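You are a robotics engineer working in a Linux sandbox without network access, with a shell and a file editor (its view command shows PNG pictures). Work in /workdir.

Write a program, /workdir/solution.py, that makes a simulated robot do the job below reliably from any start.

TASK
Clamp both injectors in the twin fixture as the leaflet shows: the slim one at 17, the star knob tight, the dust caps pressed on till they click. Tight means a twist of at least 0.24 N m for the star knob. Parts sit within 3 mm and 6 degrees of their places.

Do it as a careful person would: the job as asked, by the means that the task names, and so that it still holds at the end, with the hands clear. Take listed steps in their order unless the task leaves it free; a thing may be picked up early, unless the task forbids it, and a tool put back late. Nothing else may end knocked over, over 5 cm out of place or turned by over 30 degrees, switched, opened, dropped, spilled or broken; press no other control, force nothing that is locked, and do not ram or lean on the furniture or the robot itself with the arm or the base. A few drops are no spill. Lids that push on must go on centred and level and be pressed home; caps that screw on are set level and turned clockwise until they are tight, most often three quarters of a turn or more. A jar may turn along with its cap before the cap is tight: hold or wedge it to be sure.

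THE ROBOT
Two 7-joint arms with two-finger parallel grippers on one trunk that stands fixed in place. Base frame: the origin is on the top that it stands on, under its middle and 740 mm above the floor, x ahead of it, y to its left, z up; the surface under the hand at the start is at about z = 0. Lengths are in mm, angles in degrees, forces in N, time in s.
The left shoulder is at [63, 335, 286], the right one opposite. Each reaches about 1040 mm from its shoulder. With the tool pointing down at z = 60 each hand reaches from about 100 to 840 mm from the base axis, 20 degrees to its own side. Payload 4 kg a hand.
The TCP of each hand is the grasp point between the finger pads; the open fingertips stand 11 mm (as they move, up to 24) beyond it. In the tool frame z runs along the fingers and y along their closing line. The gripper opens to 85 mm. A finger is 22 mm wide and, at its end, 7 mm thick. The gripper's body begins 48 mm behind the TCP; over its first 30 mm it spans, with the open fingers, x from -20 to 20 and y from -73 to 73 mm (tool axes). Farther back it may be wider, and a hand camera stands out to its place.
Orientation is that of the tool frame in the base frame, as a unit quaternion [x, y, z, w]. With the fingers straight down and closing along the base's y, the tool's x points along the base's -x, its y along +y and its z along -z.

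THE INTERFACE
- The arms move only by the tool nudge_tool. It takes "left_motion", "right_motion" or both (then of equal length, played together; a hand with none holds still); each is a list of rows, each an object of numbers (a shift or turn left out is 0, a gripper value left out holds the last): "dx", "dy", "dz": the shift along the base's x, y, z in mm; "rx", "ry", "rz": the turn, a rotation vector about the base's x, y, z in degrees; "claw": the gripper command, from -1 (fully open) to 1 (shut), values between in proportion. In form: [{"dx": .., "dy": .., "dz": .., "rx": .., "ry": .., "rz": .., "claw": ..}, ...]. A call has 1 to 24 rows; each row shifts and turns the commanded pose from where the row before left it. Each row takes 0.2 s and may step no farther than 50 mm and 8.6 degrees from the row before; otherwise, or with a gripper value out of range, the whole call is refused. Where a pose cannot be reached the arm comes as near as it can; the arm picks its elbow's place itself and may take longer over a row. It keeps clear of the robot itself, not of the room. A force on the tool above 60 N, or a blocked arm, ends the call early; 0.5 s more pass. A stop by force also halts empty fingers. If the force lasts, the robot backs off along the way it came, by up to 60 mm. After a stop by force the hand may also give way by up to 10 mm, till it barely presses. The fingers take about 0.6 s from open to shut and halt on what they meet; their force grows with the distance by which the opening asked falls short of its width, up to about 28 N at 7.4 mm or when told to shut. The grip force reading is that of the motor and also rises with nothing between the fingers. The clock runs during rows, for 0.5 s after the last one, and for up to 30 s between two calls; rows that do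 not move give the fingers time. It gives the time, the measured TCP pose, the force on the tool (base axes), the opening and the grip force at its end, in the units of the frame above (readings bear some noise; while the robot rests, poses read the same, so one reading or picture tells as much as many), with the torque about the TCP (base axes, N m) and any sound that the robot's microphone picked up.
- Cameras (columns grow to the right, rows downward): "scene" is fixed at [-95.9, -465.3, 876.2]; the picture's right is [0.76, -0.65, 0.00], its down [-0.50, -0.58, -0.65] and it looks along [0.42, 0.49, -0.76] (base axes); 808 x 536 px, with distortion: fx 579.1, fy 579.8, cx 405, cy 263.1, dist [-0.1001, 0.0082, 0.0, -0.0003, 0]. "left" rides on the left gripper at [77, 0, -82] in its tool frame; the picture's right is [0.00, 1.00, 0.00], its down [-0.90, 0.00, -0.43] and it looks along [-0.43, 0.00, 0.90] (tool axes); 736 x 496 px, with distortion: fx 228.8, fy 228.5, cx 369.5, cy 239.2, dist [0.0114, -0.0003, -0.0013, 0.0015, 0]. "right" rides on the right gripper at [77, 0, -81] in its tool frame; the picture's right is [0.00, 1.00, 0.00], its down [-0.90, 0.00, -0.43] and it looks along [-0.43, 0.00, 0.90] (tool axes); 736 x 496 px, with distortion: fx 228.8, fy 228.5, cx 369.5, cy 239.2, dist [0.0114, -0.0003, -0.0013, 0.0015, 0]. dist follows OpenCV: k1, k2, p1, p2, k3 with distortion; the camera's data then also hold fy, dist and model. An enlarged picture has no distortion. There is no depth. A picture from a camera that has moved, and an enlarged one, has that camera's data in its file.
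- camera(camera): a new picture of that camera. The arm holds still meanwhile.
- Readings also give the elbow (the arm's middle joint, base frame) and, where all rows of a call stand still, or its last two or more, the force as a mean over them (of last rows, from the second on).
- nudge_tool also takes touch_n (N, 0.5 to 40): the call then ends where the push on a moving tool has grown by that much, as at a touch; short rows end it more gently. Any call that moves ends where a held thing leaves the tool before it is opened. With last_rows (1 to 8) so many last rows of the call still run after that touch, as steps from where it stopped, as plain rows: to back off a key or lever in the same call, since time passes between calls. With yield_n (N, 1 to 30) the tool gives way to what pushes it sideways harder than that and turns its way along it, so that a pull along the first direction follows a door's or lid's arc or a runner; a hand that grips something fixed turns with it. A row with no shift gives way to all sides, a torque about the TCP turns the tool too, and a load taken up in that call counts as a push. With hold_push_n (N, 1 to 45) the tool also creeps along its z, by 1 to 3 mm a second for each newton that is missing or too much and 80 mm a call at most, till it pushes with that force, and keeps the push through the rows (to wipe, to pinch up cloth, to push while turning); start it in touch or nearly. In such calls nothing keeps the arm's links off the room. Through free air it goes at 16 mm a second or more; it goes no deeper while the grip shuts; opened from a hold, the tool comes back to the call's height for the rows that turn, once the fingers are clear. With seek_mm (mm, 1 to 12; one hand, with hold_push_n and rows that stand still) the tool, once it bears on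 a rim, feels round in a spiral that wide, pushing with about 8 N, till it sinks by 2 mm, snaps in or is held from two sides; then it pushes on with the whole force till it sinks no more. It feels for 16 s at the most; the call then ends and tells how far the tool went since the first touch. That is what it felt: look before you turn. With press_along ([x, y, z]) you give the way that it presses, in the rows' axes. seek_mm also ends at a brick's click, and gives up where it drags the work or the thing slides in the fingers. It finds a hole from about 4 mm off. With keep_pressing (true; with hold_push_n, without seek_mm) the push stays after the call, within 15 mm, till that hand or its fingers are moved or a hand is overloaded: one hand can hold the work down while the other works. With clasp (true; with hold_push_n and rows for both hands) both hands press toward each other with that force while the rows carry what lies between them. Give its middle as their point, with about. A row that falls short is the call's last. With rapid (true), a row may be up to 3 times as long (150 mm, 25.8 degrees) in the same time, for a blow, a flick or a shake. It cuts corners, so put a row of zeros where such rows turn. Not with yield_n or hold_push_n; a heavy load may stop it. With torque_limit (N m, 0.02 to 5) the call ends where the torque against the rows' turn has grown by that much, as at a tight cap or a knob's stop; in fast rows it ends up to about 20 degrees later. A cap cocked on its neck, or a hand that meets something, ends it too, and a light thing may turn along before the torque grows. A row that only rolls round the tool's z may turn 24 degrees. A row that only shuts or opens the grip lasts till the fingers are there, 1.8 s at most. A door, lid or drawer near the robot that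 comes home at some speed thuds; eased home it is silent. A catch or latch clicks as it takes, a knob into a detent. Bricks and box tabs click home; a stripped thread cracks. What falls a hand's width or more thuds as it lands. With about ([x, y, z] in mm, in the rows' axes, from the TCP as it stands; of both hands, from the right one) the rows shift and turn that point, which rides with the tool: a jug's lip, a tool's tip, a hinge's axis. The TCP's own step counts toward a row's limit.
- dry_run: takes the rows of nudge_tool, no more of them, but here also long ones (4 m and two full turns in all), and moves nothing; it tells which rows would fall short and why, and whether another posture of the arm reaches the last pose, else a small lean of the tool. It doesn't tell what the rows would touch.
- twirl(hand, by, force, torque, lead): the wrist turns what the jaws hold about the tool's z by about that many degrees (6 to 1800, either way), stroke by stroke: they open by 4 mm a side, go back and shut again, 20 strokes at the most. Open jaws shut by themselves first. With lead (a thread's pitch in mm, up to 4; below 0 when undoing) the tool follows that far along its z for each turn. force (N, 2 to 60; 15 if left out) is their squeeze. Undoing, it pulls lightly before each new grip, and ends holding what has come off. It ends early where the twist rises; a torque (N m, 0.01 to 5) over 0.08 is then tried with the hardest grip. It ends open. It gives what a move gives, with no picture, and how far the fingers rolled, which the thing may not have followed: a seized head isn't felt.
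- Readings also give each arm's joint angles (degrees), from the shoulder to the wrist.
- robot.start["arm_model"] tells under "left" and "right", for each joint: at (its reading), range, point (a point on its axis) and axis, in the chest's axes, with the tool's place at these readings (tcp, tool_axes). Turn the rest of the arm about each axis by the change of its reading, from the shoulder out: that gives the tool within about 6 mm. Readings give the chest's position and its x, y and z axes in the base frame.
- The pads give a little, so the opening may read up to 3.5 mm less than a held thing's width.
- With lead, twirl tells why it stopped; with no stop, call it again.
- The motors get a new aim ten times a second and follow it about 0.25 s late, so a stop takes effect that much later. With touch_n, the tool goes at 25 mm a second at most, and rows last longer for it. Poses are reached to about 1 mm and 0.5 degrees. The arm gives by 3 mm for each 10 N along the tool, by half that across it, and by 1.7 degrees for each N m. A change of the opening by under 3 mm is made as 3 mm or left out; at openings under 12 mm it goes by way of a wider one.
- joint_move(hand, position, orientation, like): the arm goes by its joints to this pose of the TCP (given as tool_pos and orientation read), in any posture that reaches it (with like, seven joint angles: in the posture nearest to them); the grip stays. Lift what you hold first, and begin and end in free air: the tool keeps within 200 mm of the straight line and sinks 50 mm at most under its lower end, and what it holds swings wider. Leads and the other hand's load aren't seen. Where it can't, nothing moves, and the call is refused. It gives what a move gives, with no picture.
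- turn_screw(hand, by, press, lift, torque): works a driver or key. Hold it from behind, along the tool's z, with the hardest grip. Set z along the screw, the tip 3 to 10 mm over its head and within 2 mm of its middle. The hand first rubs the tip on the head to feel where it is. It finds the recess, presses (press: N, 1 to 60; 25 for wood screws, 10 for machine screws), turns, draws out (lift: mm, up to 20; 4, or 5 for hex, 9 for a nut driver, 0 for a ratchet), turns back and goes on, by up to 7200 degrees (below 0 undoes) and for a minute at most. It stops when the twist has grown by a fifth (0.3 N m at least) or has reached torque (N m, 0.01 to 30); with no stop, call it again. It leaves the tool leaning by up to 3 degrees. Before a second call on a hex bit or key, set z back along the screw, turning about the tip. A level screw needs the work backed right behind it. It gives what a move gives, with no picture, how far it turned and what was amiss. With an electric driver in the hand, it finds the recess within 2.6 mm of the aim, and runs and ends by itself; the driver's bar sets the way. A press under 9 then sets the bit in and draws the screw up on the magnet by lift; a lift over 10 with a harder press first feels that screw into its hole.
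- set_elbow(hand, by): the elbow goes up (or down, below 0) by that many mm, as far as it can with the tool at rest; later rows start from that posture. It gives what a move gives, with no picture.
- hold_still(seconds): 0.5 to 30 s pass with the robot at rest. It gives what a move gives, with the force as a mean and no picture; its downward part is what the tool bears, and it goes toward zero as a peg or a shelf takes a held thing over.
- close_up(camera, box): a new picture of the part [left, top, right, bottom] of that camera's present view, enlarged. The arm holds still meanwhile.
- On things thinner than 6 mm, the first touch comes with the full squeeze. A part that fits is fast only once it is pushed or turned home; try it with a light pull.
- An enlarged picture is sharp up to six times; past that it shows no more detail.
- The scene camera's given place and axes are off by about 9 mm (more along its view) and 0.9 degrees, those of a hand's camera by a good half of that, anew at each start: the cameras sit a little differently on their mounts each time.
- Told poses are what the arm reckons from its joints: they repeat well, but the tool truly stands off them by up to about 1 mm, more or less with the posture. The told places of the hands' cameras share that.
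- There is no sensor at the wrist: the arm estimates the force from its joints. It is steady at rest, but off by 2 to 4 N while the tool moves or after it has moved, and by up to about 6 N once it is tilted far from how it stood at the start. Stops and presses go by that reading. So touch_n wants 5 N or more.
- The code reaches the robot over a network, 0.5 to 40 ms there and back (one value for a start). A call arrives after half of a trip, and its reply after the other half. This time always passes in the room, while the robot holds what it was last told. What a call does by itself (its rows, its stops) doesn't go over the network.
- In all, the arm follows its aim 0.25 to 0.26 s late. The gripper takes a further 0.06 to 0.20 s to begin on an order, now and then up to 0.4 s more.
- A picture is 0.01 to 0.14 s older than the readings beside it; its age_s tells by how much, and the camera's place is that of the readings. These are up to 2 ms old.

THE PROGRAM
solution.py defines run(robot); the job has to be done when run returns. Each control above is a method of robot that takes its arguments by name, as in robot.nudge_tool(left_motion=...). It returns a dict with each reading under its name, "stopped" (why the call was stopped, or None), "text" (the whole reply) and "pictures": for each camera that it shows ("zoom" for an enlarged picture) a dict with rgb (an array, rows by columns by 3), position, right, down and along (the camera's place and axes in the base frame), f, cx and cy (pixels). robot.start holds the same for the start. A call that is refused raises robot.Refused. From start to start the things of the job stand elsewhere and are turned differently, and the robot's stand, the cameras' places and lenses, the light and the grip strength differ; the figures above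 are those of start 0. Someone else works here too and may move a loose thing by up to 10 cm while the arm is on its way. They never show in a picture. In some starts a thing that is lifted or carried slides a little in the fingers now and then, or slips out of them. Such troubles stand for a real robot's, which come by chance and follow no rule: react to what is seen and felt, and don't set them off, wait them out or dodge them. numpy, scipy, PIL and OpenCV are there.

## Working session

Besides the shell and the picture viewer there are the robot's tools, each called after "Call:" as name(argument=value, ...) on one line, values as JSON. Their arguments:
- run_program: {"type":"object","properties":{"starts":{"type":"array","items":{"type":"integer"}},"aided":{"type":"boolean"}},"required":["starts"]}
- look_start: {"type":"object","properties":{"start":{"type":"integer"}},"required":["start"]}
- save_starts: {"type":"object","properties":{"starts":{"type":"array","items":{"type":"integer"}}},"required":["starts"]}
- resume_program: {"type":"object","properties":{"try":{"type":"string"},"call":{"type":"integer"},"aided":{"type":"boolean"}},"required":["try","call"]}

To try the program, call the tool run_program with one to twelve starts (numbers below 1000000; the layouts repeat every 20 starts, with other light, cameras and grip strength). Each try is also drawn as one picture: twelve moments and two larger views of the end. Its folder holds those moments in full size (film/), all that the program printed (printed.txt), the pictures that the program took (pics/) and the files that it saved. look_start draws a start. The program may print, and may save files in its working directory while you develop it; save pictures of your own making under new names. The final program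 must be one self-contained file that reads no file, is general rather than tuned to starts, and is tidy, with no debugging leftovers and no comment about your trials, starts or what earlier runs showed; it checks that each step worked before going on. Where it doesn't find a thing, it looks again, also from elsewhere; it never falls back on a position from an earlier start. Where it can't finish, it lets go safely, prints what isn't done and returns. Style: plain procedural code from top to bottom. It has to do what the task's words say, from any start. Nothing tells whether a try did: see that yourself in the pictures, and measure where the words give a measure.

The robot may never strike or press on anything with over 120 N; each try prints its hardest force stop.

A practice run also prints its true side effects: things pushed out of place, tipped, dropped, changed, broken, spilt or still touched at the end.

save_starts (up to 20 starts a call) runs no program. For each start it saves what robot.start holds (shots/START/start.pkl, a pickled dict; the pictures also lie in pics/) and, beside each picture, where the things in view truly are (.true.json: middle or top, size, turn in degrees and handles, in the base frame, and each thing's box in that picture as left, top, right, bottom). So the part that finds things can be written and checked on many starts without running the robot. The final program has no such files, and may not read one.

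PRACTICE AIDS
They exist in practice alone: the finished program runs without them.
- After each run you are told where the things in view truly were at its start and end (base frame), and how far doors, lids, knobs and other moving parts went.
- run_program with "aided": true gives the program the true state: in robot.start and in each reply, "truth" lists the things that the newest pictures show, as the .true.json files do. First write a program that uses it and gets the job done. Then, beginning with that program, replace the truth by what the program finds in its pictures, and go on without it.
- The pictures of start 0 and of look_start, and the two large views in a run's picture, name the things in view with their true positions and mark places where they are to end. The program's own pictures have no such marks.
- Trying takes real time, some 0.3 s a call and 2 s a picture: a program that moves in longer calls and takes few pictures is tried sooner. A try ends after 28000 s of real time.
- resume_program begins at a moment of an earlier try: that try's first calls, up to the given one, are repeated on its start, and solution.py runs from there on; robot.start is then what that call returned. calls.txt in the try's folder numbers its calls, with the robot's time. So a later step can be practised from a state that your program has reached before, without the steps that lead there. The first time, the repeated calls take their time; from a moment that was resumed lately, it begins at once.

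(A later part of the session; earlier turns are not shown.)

Call:
run_program(starts=[119,120,121,122,128,129,136,138])

```text
start 119: the program ran to its end; ended at 847 s after 386 calls; force stops 0; side effects: none; picture: runs/030_start119/film.png
truly, at the start (base frame, mm): spray chamber middle [435.0, 184.0, 30.0], turned -55.0 degrees; nozzle seat ring middle [233.0, 142.0, 5.0], turned 89.0 degrees; narrow clamping sleeve middle [163.0, -96.0, 16.0], turned -88.0 degrees; slim injector middle [388.0, 367.0, 64.0], turned -78.0 degrees; spray chamber middle [287.0, 435.0, 30.0], turned -157.0 degrees; nozzle seat ring middle [161.0, 233.0, 5.0], turned -47.0 degrees; wide clamping sleeve middle [115.0, -163.0, 16.0], turned -153.0 degrees; thick injector middle [402.0, 300.0, 64.0], turned -78.0 degrees; clamp bridge middle [463.0, -189.0, 18.0], turned -98.0 degrees; clamp washer middle [358.0, -69.0, 14.0], turned -110.0 degrees; inlet dust cap middle [387.0, -210.0, 8.0], turned -105.0 degrees; star knob middle [306.0, -148.0, 15.0], turned -169.0 degrees; washer perch middle [358.0, -69.0, 6.0], turned -110.0 degrees; injector rack middle [395.0, 332.0, 26.0], turned -78.0 degrees; clamp rest middle [463.0, -189.0, 7.0], turned -98.0 degrees; injector fixture leaflet middle [628.0, 132.0, 133.0], turned -90.0 degrees
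truly, at the end (base frame, mm): spray chamber middle [335.0, 147.0, 44.0], turned -4.0 degrees; nozzle seat ring middle [335.0, 146.0, 48.0], turned -26.0 degrees; narrow clamping sleeve middle [335.0, 146.0, 70.0], turned 33.0 degrees; slim injector middle [335.0, 146.0, 95.0], turned -90.0 degrees; spray chamber middle [335.0, 43.0, 44.0], turned 122.0 degrees; nozzle seat ring middle [335.0, 43.0, 48.0], turned 39.0 degrees; wide clamping sleeve middle [335.0, 43.0, 70.0], turned -83.0 degrees; thick injector middle [335.0, 43.0, 95.0], turned -100.0 degrees; clamp bridge middle [335.0, 95.0, 128.0], turned 90.0 degrees; clamp washer middle [335.0, 95.0, 135.0], turned -150.0 degrees; inlet dust cap middle [335.0, 43.0, 149.0], turned 70.0 degrees; inlet dust cap middle [335.0, 146.0, 149.0], turned -15.0 degrees; star knob middle [335.0, 95.0, 152.0], turned -154.0 degrees; square-bore drive hub middle [305.0, -625.0, 13.0], turned -78.0 degrees; spacer collar middle [275.0, -505.0, 5.0], turned -90.0 degrees; thread guard cap middle [350.0, -500.0, 7.0], turned -90.0 degrees
Both injectors are clamped, the knob is tight and both caps have clicked.

start 120: the program ran to its end; ended at 871 s after 414 calls; force stops 0; side effects: none; picture: runs/030_start120/film.png
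truly, at the start (base frame, mm): spray chamber middle [438.0, -52.0, 30.0], turned -85.0 degrees; nozzle seat ring middle [200.0, 387.0, 5.0], turned 33.0 degrees; narrow clamping sleeve middle [171.0, -96.0, 16.0], turned 132.0 degrees; slim injector middle [301.0, 367.0, 64.0], turned -80.0 degrees; spray chamber middle [446.0, 49.0, 30.0], turned -136.0 degrees; nozzle seat ring middle [416.0, 148.0, 5.0], turned 167.0 degrees; wide clamping sleeve middle [235.0, -213.0, 16.0], turned -107.0 degrees; thick injector middle [313.0, 300.0, 64.0], turned -80.0 degrees; clamp bridge middle [462.0, -222.0, 18.0], turned -79.0 degrees; clamp washer middle [361.0, -135.0, 14.0], turned -87.0 degrees; inlet dust cap middle [293.0, -279.0, 8.0], turned -136.0 degrees; inlet dust cap middle [319.0, -210.0, 8.0], turned -126.0 degrees; star knob middle [378.0, -209.0, 15.0], turned 141.0 degrees; washer perch middle [361.0, -135.0, 6.0], turned -87.0 degrees; clamp rest middle [462.0, -222.0, 7.0], turned -79.0 degrees; injector fixture leaflet middle [624.0, 45.0, 133.0], turned -89.0 degrees
truly, at the end (base frame, mm): spray chamber middle [335.0, 97.0, 44.0], turned 70.0 degrees; nozzle seat ring middle [335.0, -7.0, 48.0], turned 149.0 degrees; narrow clamping sleeve middle [335.0, 96.0, 70.0], turned -114.0 degrees; slim injector middle [335.0, 96.0, 95.0], turned -80.0 degrees; spray chamber middle [335.0, -7.0, 44.0], turned 15.0 degrees; nozzle seat ring middle [335.0, 96.0, 48.0], turned 111.0 degrees; wide clamping sleeve middle [335.0, -6.0, 70.0], turned 144.0 degrees; thick injector middle [335.0, -7.0, 95.0], turned -146.0 degrees; clamp bridge middle [335.0, 45.0, 128.0], turned -90.0 degrees; clamp washer middle [335.0, 45.0, 135.0], turned -153.0 degrees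; inlet dust cap middle [335.0, -7.0, 149.0], turned -167.0 degrees; inlet dust cap middle [335.0, 96.0, 149.0], turned -36.0 degrees; star knob middle [335.0, 45.0, 152.0], turned 114.0 degrees; spacer collar middle [275.0, -555.0, 5.0], turned -90.0 degrees; square-bore drive hub middle [305.0, -675.0, 13.0], turned -78.0 degrees; thread guard cap middle [350.0, -550.0, 7.0], turned -90.0 degrees
Both injectors are clamped, the knob is tight and both caps have clicked.

start 121: the program ran to its end; ended at 823 s after 387 calls; force stops 0; side effects: none; picture: runs/030_start121/film.png
truly, at the start (base frame, mm): spray chamber middle [481.0, 71.0, 30.0], turned -99.0 degrees; nozzle seat ring middle [411.0, 239.0, 5.0], turned 33.0 degrees; narrow clamping sleeve middle [210.0, 254.0, 16.0], turned 109.0 degrees; slim injector middle [383.0, 460.0, 64.0], turned -68.0 degrees; spray chamber middle [493.0, 368.0, 30.0], turned 166.0 degrees; nozzle seat ring middle [196.0, 559.0, 5.0], turned -115.0 degrees; wide clamping sleeve middle [216.0, -254.0, 16.0], turned 109.0 degrees; thick injector middle [408.0, 397.0, 64.0], turned -68.0 degrees; clamp bridge middle [468.0, -56.0, 18.0], turned -98.0 degrees; clamp washer middle [394.0, -36.0, 14.0], turned -102.0 degrees; inlet dust cap middle [224.0, -119.0, 8.0], turned 130.0 degrees; inlet dust cap middle [333.0, -113.0, 8.0], turned -114.0 degrees; star knob middle [364.0, -167.0, 15.0], turned -48.0 degrees; injector fixture leaflet middle [628.0, 153.0, 133.0], turned -90.0 degrees; injector rack middle [396.0, 427.0, 26.0], turned -68.0 degrees
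truly, at the end (base frame, mm): spray chamber middle [335.0, 197.0, 44.0], turned -61.0 degrees; nozzle seat ring middle [335.0, 196.0, 48.0], turned -69.0 degrees; narrow clamping sleeve middle [335.0, 196.0, 70.0], turned -129.0 degrees; slim injector middle [335.0, 196.0, 95.0], turned -84.0 degrees; spray chamber middle [335.0, 93.0, 44.0], turned 142.0 degrees; nozzle seat ring middle [335.0, 92.0, 48.0], turned -1.0 degrees; wide clamping sleeve middle [335.0, 92.0, 70.0], turned 39.0 degrees; thick injector middle [335.0, 92.0, 95.0], turned -80.0 degrees; clamp bridge middle [335.0, 144.0, 128.0], turned -90.0 degrees; clamp washer middle [335.0, 145.0, 135.0], turned -91.0 degrees; inlet dust cap middle [335.0, 92.0, 149.0], turned -141.0 degrees; inlet dust cap middle [335.0, 196.0, 149.0], turned -29.0 degrees; star knob middle [335.0, 145.0, 152.0], turned -51.0 degrees; square-bore drive hub middle [305.0, -575.0, 13.0], turned -78.0 degrees; spacer collar middle [275.0, -455.0, 5.0], turned -90.0 degrees
Both injectors are clamped, the knob is tight and both caps have clicked.

start 122: the program ran to its end; ended at 814 s after 371 calls; force stops 0; side effects: none; picture: runs/030_start122/film.png
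truly, at the start (base frame, mm): spray chamber middle [354.0, 489.0, 30.0], turned -60.0 degrees; nozzle seat ring middle [152.0, 174.0, 5.0], turned -79.0 degrees; narrow clamping sleeve middle [199.0, -57.0, 16.0], turned -142.0 degrees; slim injector middle [400.0, 374.0, 64.0], turned -103.0 degrees; spray chamber middle [120.0, 455.0, 30.0], turned 33.0 degrees; nozzle seat ring middle [421.0, 124.0, 5.0], turned -14.0 degrees; wide clamping sleeve middle [396.0, 41.0, 16.0], turned 8.0 degrees; thick injector middle [385.0, 307.0, 64.0], turned -103.0 degrees; clamp bridge middle [385.0, -113.0, 18.0], turned -98.0 degrees; clamp washer middle [277.0, -69.0, 14.0], turned -60.0 degrees; inlet dust cap middle [239.0, -199.0, 8.0], turned -83.0 degrees; inlet dust cap middle [201.0, -234.0, 8.0], turned 104.0 degrees; star knob middle [370.0, -236.0, 15.0], turned 167.0 degrees; injector rack middle [392.0, 339.0, 26.0], turned -103.0 degrees; injector fixture leaflet middle [579.0, 95.0, 133.0], turned -90.0 degrees; clamp rest middle [385.0, -113.0, 7.0], turned -98.0 degrees
truly, at the end (base frame, mm): spray chamber middle [285.0, 147.0, 44.0], turned -61.0 degrees; nozzle seat ring middle [285.0, 146.0, 48.0], turned 36.0 degrees; narrow clamping sleeve middle [285.0, 147.0, 70.0], turned 179.0 degrees; slim injector middle [285.0, 147.0, 95.0], turned -110.0 degrees; spray chamber middle [285.0, 43.0, 44.0], turned -154.0 degrees; nozzle seat ring middle [285.0, 43.0, 48.0], turned 3.0 degrees; wide clamping sleeve middle [285.0, 43.0, 70.0], turned 19.0 degrees; thick injector middle [285.0, 42.0, 95.0], turned -105.0 degrees; clamp bridge middle [285.0, 94.0, 128.0], turned -90.0 degrees; clamp washer middle [285.0, 95.0, 135.0], turned 90.0 degrees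; inlet dust cap middle [285.0, 147.0, 149.0], turned 7.0 degrees; inlet dust cap middle [285.0, 42.0, 149.0], turned 178.0 degrees; star knob middle [285.0, 95.0, 152.0], turned -149.0 degrees; square-bore drive hub middle [255.0, -625.0, 13.0], turned -78.0 degrees; spacer collar middle [225.0, -505.0, 5.0], turned -90.0 degrees; thread guard cap middle [300.0, -500.0, 7.0], turned -90.0 degrees
Both injectors are clamped, the knob is tight and both caps have clicked.

start 128: the program ran to its end; ended at 875 s after 410 calls; force stops 0; side effects: none; picture: runs/030_start128/film.png
truly, at the start (base frame, mm): spray chamber middle [146.0, -52.0, 30.0], turned 166.0 degrees; nozzle seat ring middle [185.0, 211.0, 5.0], turned -27.0 degrees; narrow clamping sleeve middle [177.0, 66.0, 16.0], turned -158.0 degrees; slim injector middle [391.0, 247.0, 64.0], turned -68.0 degrees; spray chamber middle [413.0, -9.0, 30.0], turned 4.0 degrees; nozzle seat ring middle [219.0, 267.0, 5.0], turned 68.0 degrees; wide clamping sleeve middle [190.0, -195.0, 16.0], turned 96.0 degrees; thick injector middle [417.0, 185.0, 64.0], turned -68.0 degrees; clamp bridge middle [413.0, -238.0, 18.0], turned -73.0 degrees; clamp washer middle [278.0, -185.0, 14.0], turned -81.0 degrees; inlet dust cap middle [108.0, -397.0, 8.0], turned 15.0 degrees; inlet dust cap middle [242.0, -326.0, 8.0], turned 89.0 degrees; star knob middle [284.0, -247.0, 15.0], turned 91.0 degrees; injector fixture leaflet middle [579.0, 45.0, 133.0], turned -90.0 degrees; washer perch middle [278.0, -185.0, 6.0], turned -81.0 degrees; clamp rest middle [413.0, -238.0, 7.0], turned -73.0 degrees
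truly, at the end (base frame, mm): spray chamber middle [285.0, -7.0, 44.0], turned 58.0 degrees; nozzle seat ring middle [285.0, -8.0, 48.0], turned 88.0 degrees; narrow clamping sleeve middle [285.0, 96.0, 70.0], turned -37.0 degrees; slim injector middle [285.0, 96.0, 95.0], turned -100.0 degrees; spray chamber middle [285.0, 97.0, 44.0], turned 11.0 degrees; nozzle seat ring middle [285.0, 97.0, 48.0], turned -177.0 degrees; wide clamping sleeve middle [285.0, -8.0, 70.0], turned -173.0 degrees; thick injector middle [285.0, -8.0, 95.0], turned -91.0 degrees; clamp bridge middle [285.0, 44.0, 128.0], turned -90.0 degrees; clamp washer middle [285.0, 45.0, 135.0], turned 0.0 degrees; inlet dust cap middle [285.0, 96.0, 149.0], turned -36.0 degrees; inlet dust cap middle [285.0, -8.0, 149.0], turned 29.0 degrees; star knob middle [285.0, 45.0, 152.0], turned 61.0 degrees; spacer collar middle [225.0, -555.0, 5.0], turned -90.0 degrees; square-bore drive hub middle [255.0, -675.0, 13.0], turned -78.0 degrees; thread guard cap middle [300.0, -550.0, 7.0], turned -90.0 degrees
Both injectors are clamped, the knob is tight and both caps have clicked.

start 129: the program ran to its end; ended at 875 s after 402 calls; force stops 0; side effects: none; picture: runs/030_start129/film.png
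truly, at the start (base frame, mm): spray chamber middle [163.0, -35.0, 30.0], turned 105.0 degrees; nozzle seat ring middle [436.0, 249.0, 5.0], turned -143.0 degrees; narrow clamping sleeve middle [77.0, -431.0, 16.0], turned 89.0 degrees; slim injector middle [325.0, 177.0, 64.0], turned -91.0 degrees; spray chamber middle [422.0, 17.0, 30.0], turned 142.0 degrees; nozzle seat ring middle [226.0, 129.0, 5.0], turned 131.0 degrees; wide clamping sleeve middle [79.0, -246.0, 16.0], turned -35.0 degrees; thick injector middle [323.0, 109.0, 64.0], turned -91.0 degrees; clamp bridge middle [398.0, -196.0, 18.0], turned -79.0 degrees; clamp washer middle [310.0, -251.0, 14.0], turned -90.0 degrees; inlet dust cap middle [156.0, -472.0, 8.0], turned -86.0 degrees; inlet dust cap middle [241.0, -403.0, 8.0], turned 8.0 degrees; star knob middle [296.0, -321.0, 15.0], turned 54.0 degrees; injector fixture leaflet middle [562.0, -104.0, 133.0], turned -90.0 degrees; drive pin middle [375.0, -647.0, 26.0], turned -90.0 degrees; injector rack middle [324.0, 142.0, 26.0], turned -91.0 degrees
truly, at the end (base frame, mm): nozzle seat ring middle [285.0, -107.0, 48.0], turned -147.0 degrees; narrow clamping sleeve middle [285.0, -2.0, 70.0], turned -40.0 degrees; slim injector middle [286.0, -2.0, 95.0], turned 130.0 degrees; spray chamber middle [285.0, -3.0, 44.0], turned -45.0 degrees; nozzle seat ring middle [285.0, -2.0, 48.0], turned 7.0 degrees; wide clamping sleeve middle [284.0, -107.0, 70.0], turned 155.0 degrees; thick injector middle [284.0, -107.0, 95.0], turned -90.0 degrees; clamp bridge middle [285.0, -54.0, 128.0], turned 90.0 degrees; clamp washer middle [285.0, -55.0, 135.0], turned -140.0 degrees; inlet dust cap middle [284.0, -107.0, 149.0], turned -117.0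 degrees; inlet dust cap middle [286.0, -2.0, 149.0], turned -43.0 degrees; star knob middle [285.0, -55.0, 152.0], turned 32.0 degrees; spacer collar middle [225.0, -655.0, 5.0], turned -90.0 degrees; thread guard cap middle [300.0, -650.0, 7.0], turned -90.0 degrees; square-bore drive hub middle [255.0, -775.0, 13.0], turned -78.0 degrees; drive pin middle [375.0, -647.0, 26.0], turned -90.0 degrees
Both injectors are clamped, the knob is tight and both caps have clicked.

start 136: the program ran to its end; ended at 945 s after 469 calls; force stops 0; side effects: none; picture: runs/030_start136/film.png
truly, at the start (base frame, mm): spray chamber middle [326.0, 28.0, 30.0], turned -163.0 degrees; nozzle seat ring middle [-10.0, 256.0, 5.0], turned 115.0 degrees; narrow clamping sleeve middle [374.0, 144.0, 16.0], turned -133.0 degrees; slim injector middle [228.0, 360.0, 64.0], turned -79.0 degrees; spray chamber middle [359.0, 267.0, 30.0], turned -152.0 degrees; nozzle seat ring middle [224.0, 515.0, 5.0], turned 137.0 degrees; wide clamping sleeve middle [328.0, -66.0, 16.0], turned -90.0 degrees; thick injector middle [241.0, 293.0, 64.0], turned -79.0 degrees; clamp bridge middle [389.0, -182.0, 18.0], turned -93.0 degrees; clamp washer middle [155.0, -49.0, 14.0], turned -68.0 degrees; inlet dust cap middle [54.0, -228.0, 8.0], turned 137.0 degrees; inlet dust cap middle [287.0, -288.0, 8.0], turned -107.0 degrees; star knob middle [196.0, -241.0, 15.0], turned -30.0 degrees; injector fixture leaflet middle [528.0, 126.0, 133.0], turned -91.0 degrees; clamp rest middle [389.0, -182.0, 7.0], turned -93.0 degrees; washer perch middle [155.0, -49.0, 6.0], turned -68.0 degrees
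truly, at the end (base frame, mm): spray chamber middle [235.0, 147.0, 44.0], turned -1.0 degrees; narrow clamping sleeve middle [235.0, 147.0, 70.0], turned -73.0 degrees; slim injector middle [235.0, 148.0, 95.0], turned -49.0 degrees; spray chamber middle [235.0, 43.0, 44.0], turned -112.0 degrees; nozzle seat ring middle [235.0, 147.0, 48.0], turned 32.0 degrees; wide clamping sleeve middle [235.0, 44.0, 70.0], turned 0.0 degrees; thick injector middle [235.0, 44.0, 95.0], turned 32.0 degrees; clamp bridge middle [235.0, 95.0, 128.0], turned -90.0 degrees; clamp washer middle [235.0, 95.0, 135.0], turned -170.0 degrees; inlet dust cap middle [235.0, 44.0, 149.0], turned -25.0 degrees; inlet dust cap middle [235.0, 148.0, 149.0], turned -87.0 degrees; star knob middle [235.0, 95.0, 152.0], turned -72.0 degrees; square-bore drive hub middle [205.0, -625.0, 13.0], turned -78.0 degrees; spacer collar middle [175.0, -505.0, 5.0], turned -90.0 degrees; drive pin middle [325.0, -623.0, 26.0], turned -90.0 degrees; drive pin middle [325.0, -581.0, 26.0], turned -90.0 degrees
Both injectors are clamped, the knob is tight and both caps have clicked.

start 138: the program ran to its end; ended at 852 s after 385 calls; force stops 0; side effects: none; picture: runs/030_start138/film.png
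truly, at the start (base frame, mm): spray chamber middle [257.0, 340.0, 30.0], turned 75.0 degrees; nozzle seat ring middle [388.0, 197.0, 5.0], turned -97.0 degrees; narrow clamping sleeve middle [316.0, 200.0, 16.0], turned -43.0 degrees; slim injector middle [366.0, 341.0, 64.0], turned -88.0 degrees; spray chamber middle [428.0, 457.0, 30.0], turned 87.0 degrees; nozzle seat ring middle [230.0, 242.0, 5.0], turned 62.0 degrees; wide clamping sleeve middle [441.0, -49.0, 16.0], turned -117.0 degrees; thick injector middle [369.0, 273.0, 64.0], turned -88.0 degrees; clamp bridge middle [479.0, -193.0, 18.0], turned -90.0 degrees; clamp washer middle [225.0, -71.0, 14.0], turned -123.0 degrees; inlet dust cap middle [112.0, -255.0, 8.0], turned -162.0 degrees; inlet dust cap middle [308.0, -161.0, 8.0], turned -152.0 degrees; star knob middle [297.0, -217.0, 15.0], turned -21.0 degrees; washer perch middle [225.0, -71.0, 6.0], turned -123.0 degrees; clamp rest middle [479.0, -193.0, 7.0], turned -90.0 degrees; injector fixture leaflet middle [593.0, 129.0, 133.0], turned -90.0 degrees
truly, at the end (base frame, mm): spray chamber middle [335.0, -7.0, 44.0], turned -75.0 degrees; nozzle seat ring middle [335.0, -7.0, 48.0], turned -120.0 degrees; narrow clamping sleeve middle [335.0, 97.0, 70.0], turned 6.0 degrees; slim injector middle [336.0, 97.0, 95.0], turned 100.0 degrees; spray chamber middle [335.0, 97.0, 44.0], turned 68.0 degrees; nozzle seat ring middle [335.0, 97.0, 48.0], turned -180.0 degrees; wide clamping sleeve middle [335.0, -7.0, 70.0], turned -48.0 degrees; thick injector middle [336.0, -7.0, 95.0], turned 100.0 degrees; clamp bridge middle [335.0, 45.0, 128.0], turned 90.0 degrees; clamp washer middle [335.0, 45.0, 135.0], turned -160.0 degrees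; inlet dust cap middle [336.0, -7.0, 149.0], turned 49.0 degrees; inlet dust cap middle [336.0, 97.0, 149.0], turned 8.0 degrees; star knob middle [335.0, 45.0, 152.0], turned 6.0 degrees; spacer collar middle [275.0, -555.0, 5.0], turned -90.0 degrees; square-bore drive hub middle [305.0, -675.0, 13.0], turned -78.0 degrees; thread guard cap middle [350.0, -550.0, 7.0], turned -90.0 degrees
Both injectors are clamped, the knob is tight and both caps have clicked.
```

```bash
cd /workdir; ls runs | tail -12; python3 dev/sm.py 030 | grep -v dry_run | cut -c1-170 | head -80; grep MB runs/030*/log.txt | tail -8
```

```text
026_start118
027_start107
028_start107
029_start107
030_start119
030_start120
030_start121
030_start122
030_start128
030_start129
030_start136
030_start138
030_start119 840.6
  c300 knob 0: <set_elbow g ['left hand out of reach, approached as far as the arm can: row 1']
  c303 knob 0: <set_elbow g ['left hand out of reach, approached as far as the arm can: row 1']
  c306 knob 0: <set_elbow g ['left hand out of reach, approached as far as the arm can: row 1']
  c309 knob 0: <set_elbow g ['left hand out of reach, approached as far as the arm can: row 1']
  c312 knob 0: <set_elbow g ['left hand out of reach, approached as far as the arm can: row 1']
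  c315 knob 0: <set_elbow g ['left hand out of reach, approached as far as the arm can: row 1']
  c338 cap 52: push {'touch_n': 14.0} True foot 140.2 xy [0.15 1.04] F [1.8, 2.1, 8.2] w 18.7
  c346 cap -52: plan (left, cost, 38, pick, [517, -76, 29, 296, -23, 0], grip, [14, 16, 0, 0, False], end, [514, -87, 29, 57, -23, 0], (TO, [198.0, -246.0, 0.0], 0.0)) cp
  c361 cap -52: set_down [198. -246. 0.] 0.0
030_start120 870.9
  c129 ring -52: plan (left, cost, 36, pick, [278, 26, 29, 184, -23, 0], grip, [14, 16, 0, 0, False], end, [277, -49, 29, 159, -23, 0], (TO, [198.0, 240.0, 0.0], 0.0)) cp
  c146 ring -52: set_down [198. 240. 0.] 0.0
  c251 thick injector -52: held v55 True (0.76, 230) slid [0.66 -0.04 20.86] rot [-0.24 0.7 0.] T- w 13.7
  c277 bridge 0: <nudge_tool travel ['stopped in row 4 (right hand): the held thing left the tool; the commanded pose is now the measured one']
  c277 bridge 0: TRAVEL FAILED right [334.55 45.11 205.12] [454.3 -205. 80.4] [23.0, 32.3, 7.8, 111.1, -6.8, 37.0, -79.3]
  c277 bridge 0: LOSE bridge [455. -206. 65.] fit_part
  c282 bridge 0: standing v60 bridge False (0.18, 0) [462.17 -220.66 12.78] lean 1.6 T- find_in_place
  c285 bridge 0: suspects v61 right [[453, -221, 9]] T-
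  c288 bridge 0: examine v62 bridge [453. -221. 9.] 0.83 [453. -223. 11.] lean 0.0 T- cpu 2.6
  c288 bridge 0: examine v62 bridge [453. -221. 9.] 0.89 [453. -222. 15.] lean 2.4 T- cpu 8.4
  c288 bridge 0: look_again bridge 1 (array([453., -223., 10.]), 2.4, None)
  c348 knob 0: <set_elbow g ['right hand out of reach, approached as far as the arm can: row 1']
  c351 knob 0: <set_elbow g ['right hand out of reach, approached as far as the arm can: row 1']
  c354 knob 0: <set_elbow g ['right hand out of reach, approached as far as the arm can: row 1']
  c357 knob 0: <set_elbow g ['right hand out of reach, approached as far as the arm can: row 1']
  c360 knob 0: <set_elbow g ['right hand out of reach, approached as far as the arm can: row 1']
  c363 knob 0: <set_elbow g ['right hand out of reach, approached as far as the arm can: row 1']
030_start121 816.0
  c95 chamber -52: held v28 True (0.85, 343) slid [1.84 0.2 15.22] rot [-0.57 0.05 -0.] T- w 31.9
  c143 ring -52: <nudge_tool travel ['stopped in row 18 (left hand): the held thing left the tool; the commanded pose is now the measured one']
  c143 ring -52: TRAVEL FAILED left [335. 93.08 131.29] [305.4 431.5 92.8] [-7.2, 18.2, 18.8, 137.0, -12.6, 26.2, -43.8]
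  c143 ring -52: LOSE ring [305. 431. 71.] fit_part
  c148 ring -52: suspects v37 left [[301, 446, 3]] T-
  c151 ring -52: examine v38 ring [301. 446. 3.] 0.96 [301. 447. 5.] lean 0.0 T- cpu 0.5
  c151 ring -52: look_again ring 1 (array([301., 447., -0.]), 0.0, None)
  c256 thick injector -52: held v57 True (0.77, 228) slid [0.63 0.03 23.38] rot [0.03 0.17 -0.] T- w 13.7
  c324 knob 0: <set_elbow g ['left hand out of reach, approached as far as the arm can: row 1']
  c327 knob 0: <set_elbow g ['left hand out of reach, approached as far as the arm can: row 1']
  c330 knob 0: <set_elbow g ['left hand out of reach, approached as far as the arm can: row 1']
  c333 knob 0: <set_elbow g ['left hand out of reach, approached as far as the arm can: row 1']
  c336 knob 0: <set_elbow g ['left hand out of reach, approached as far as the arm can: row 1']
  c339 knob 0: <set_elbow g ['left hand out of reach, approached as far as the arm can: row 1']
  c355 cap 52: target (0.76, 75) [-0.51 -1.62]
  c359 cap 52: push {'touch_n': 14.0} True foot 140.1 xy [0.16 0.69] F [-1.4, 4.6, 9.5] w 18.9
030_start122 813.5
  c345 cap 52: seated v69 True (0.85, 143) [0.23 -0.84 2.14] 0.4 T-
030_start128 874.7
  c65 chamber 52: standing v23 chamber False (0.0, 0) [416.69 -5.59 0.66] lean 0.0 T- pick_up
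  c66 chamber 52: pick False w 48.0 0.1 [53, 35, 17, 96, -12, 51, -112]
  c70 chamber 52: standing v24 chamber False (0.0, 0) [416.29 -10.98 0.72] lean 0.0 T- pick_up
  c70 chamber 52: LOSE chamber [412. -9. 31.] g
  c70 chamber 52: pick False w 48.0 0.0 [48, 34, 9, 96, -7, 50, -86]
  c74 chamber 52: standing v25 chamber False (0.0, 0) [413.09 -7.78 0.72] lean 0.0 T- find_in_place
  c77 chamber 52: suspects v26 right [[434, 98, 15]] T-
  c80 chamber 52: examine v27 chamber [434. 98. 15.] 0.87 [433. 88. 31.] lean 0.0 T- cpu 6.4
  c80 chamber 52: look_again chamber 1 (array([433., 88., 1.]), 0.0, None)
  c280 washer 0: plan (left, cost, 58, pick, [559, -67, 32, 76, 0, 0], grip, [6, 16, 0, 0, False], end, [363, -52, 160, 142, 0, 0], None) cpu 1.2
  c320 knob 0: <set_elbow g ['left hand out of reach, approached as far as the arm can: row 1']
  c323 knob 0: <set_elbow g ['left hand out of reach, approached as far as the arm can: row 1']
  c326 knob 0: <set_elbow g ['left hand out of reach, approached as far as the arm can: row 1']
  c329 knob 0: <set_elbow g ['left hand out of reach, approached as far as the arm can: row 1']
  c332 knob 0: <set_elbow g ['left hand out of reach, approached as far as the arm can: row 1']
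  c335 knob 0: <set_elbow g ['left hand out of reach, approached as far as the arm can: row 1']
  c343 cap 52: plan (right, cost, 43, pick, [267, -51, 28, 181, -35, 0], grip, [14, 16, 0, 0, False], end, [274, 123, 29, 207, -35, 0], (TO, [72.0, -192.0, 0.0], 0.0)) cp
  c358 cap 52: set_down [72. -192. 0.] 0.0
030_start129 875.2
  c150 narrow sleeve 52: plan (right, cost, 40, pick, [257, -80, 35, 180, -29, 0], grip, [24, 16, 0, 0, False], end, [281, -108, 35, 98, -29, 0], (TO, [126.0, -624.0, 0.0
  c156 narrow sleeve 52: standing v39 narrow sleeve False (0.0, 0) [77.63 -431.74 -0.18] lean 0.0 T- pick_up
  c157 narrow sleeve 52: pick False w 50.9 0.0 [-58, 26, 30, 141, -13, 46, 20]
  c158 narrow sleeve 52: plan (right, cost, 38, pick, [277, -61, 34, 191, -35, 0], grip, [24, 16, 0, 0, False], end, [287, -114, 35, 104, -35, 0], (TO, [126.0, -624.0, 0.
  c161 narrow sleeve 52: standing v40 narrow sleeve False (0.0, 0) [88.21 -428.57 -0.24] lean 0.0 T- pick_up
  c161 narrow sleeve 52: LOSE narrow sleeve [76. -430. 16.] g
  c161 narrow sleeve 52: pick False w 50.9 0.1 [-44, 30, 22, 138, -2, 48, 19]
  c165 narrow sleeve 52: standing v41 narrow sleeve False (-0.0, 0) [76.35 -431.95 -0.28] lean 0.0 T- find_in_place
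  c168 narrow sleeve 52: suspects v42 right [[63, -494, 15]] T-
  c171 narrow sleeve 52: examine v43 narrow sleeve [63. -494. 15.] 0.93 [65. -489. 15.] lean 0.0 T- cpu 1.1
  c171 narrow sleeve 52: look_again narrow sleeve 1 (array([65., -489., -1.]), 0.0, None)
  c332 knob 0: <set_elbow g ['left hand out of reach, approached as far as the arm can: row 1']
  c335 knob 0: <set_elbow g ['left hand out of reach, approached as far as the arm can: row 1']
runs/030_start138/log.txt: 314.0 c176 STEP wide sleeve -52.0 real 277 MB 291
runs/030_start138/log.txt: 344.3 c199 STEP slim injector 52.0 real 304 MB 291
runs/030_start138/log.txt: 382.1 c219 STEP thick injector -52.0 real 336 MB 291
runs/030_start138/log.txt: 422.9 c242 STEP bridge 0.0 real 369 MB 291
runs/030_start138/log.txt: 471.1 c270 STEP washer 0.0 real 412 MB 291
runs/030_start138/log.txt: 501.9 c293 STEP knob 0.0 real 441 MB 291
runs/030_start138/log.txt: 761.5 c332 STEP cap 52.0 real 641 MB 291
runs/030_start138/log.txt: 796.0 c356 STEP cap -52.0 real 676 MB 291
```

```bash
cd /workdir; wc -l dev/src/*.py; cat dev/build.py
```

```text
  228 dev/src/a_shapes.py
  189 dev/src/b_fit.py
  122 dev/src/c_find.py
  266 dev/src/d_arm.py
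  159 dev/src/e_look.py
  131 dev/src/f_parts.py
  298 dev/src/g_measure.py
  228 dev/src/h_plan.py
  283 dev/src/i_work.py
   49 dev/src/z_run.py
 1953 total
import glob,sys,ast,base64,pickle,zlib
src=''.join(open(f).read() for f in sorted(glob.glob('/workdir/dev/src/[a-z]_*.py')))
args=sys.argv[1:]
if 'final' not in args:
    src+=open('/workdir/dev/hooks.py').read()
    if args and args[0]=='resume':
        run,call=args[1:3]; args=args[3:]
        blob=base64.b64encode(zlib.compress(open('/workdir/runs/%s/state_c%s.pkl'%(run,call),'rb').read())).decode()
        src+='''
import base64 as _b64, zlib as _zl
def _restore(robot):
    st, kind, place = _pk.loads(_zl.decompress(_b64.b64decode(%r)))
    job = dict(_FRESH, robot=_Spy(robot), now=robot.start); job.update(st); _D['job'] = job; _D['t0'] = _time.time(); _D['calls'] = %s
    return job, list(STEPS[STEPS.index((kind, place)):])
def run(robot):
    job, left = _restore(robot)
    work_through(job, left)
    stand_clear(job); print('left', left, job['now']['left_joint angles'], job['now']['right_joint angles'])
'''%(blob,call)
    for f in args: src+='\n'+open(f).read()
ast.parse(src); open('/workdir/solution.py','w').write(src); print(len(src.split('\n')),'lines')
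```

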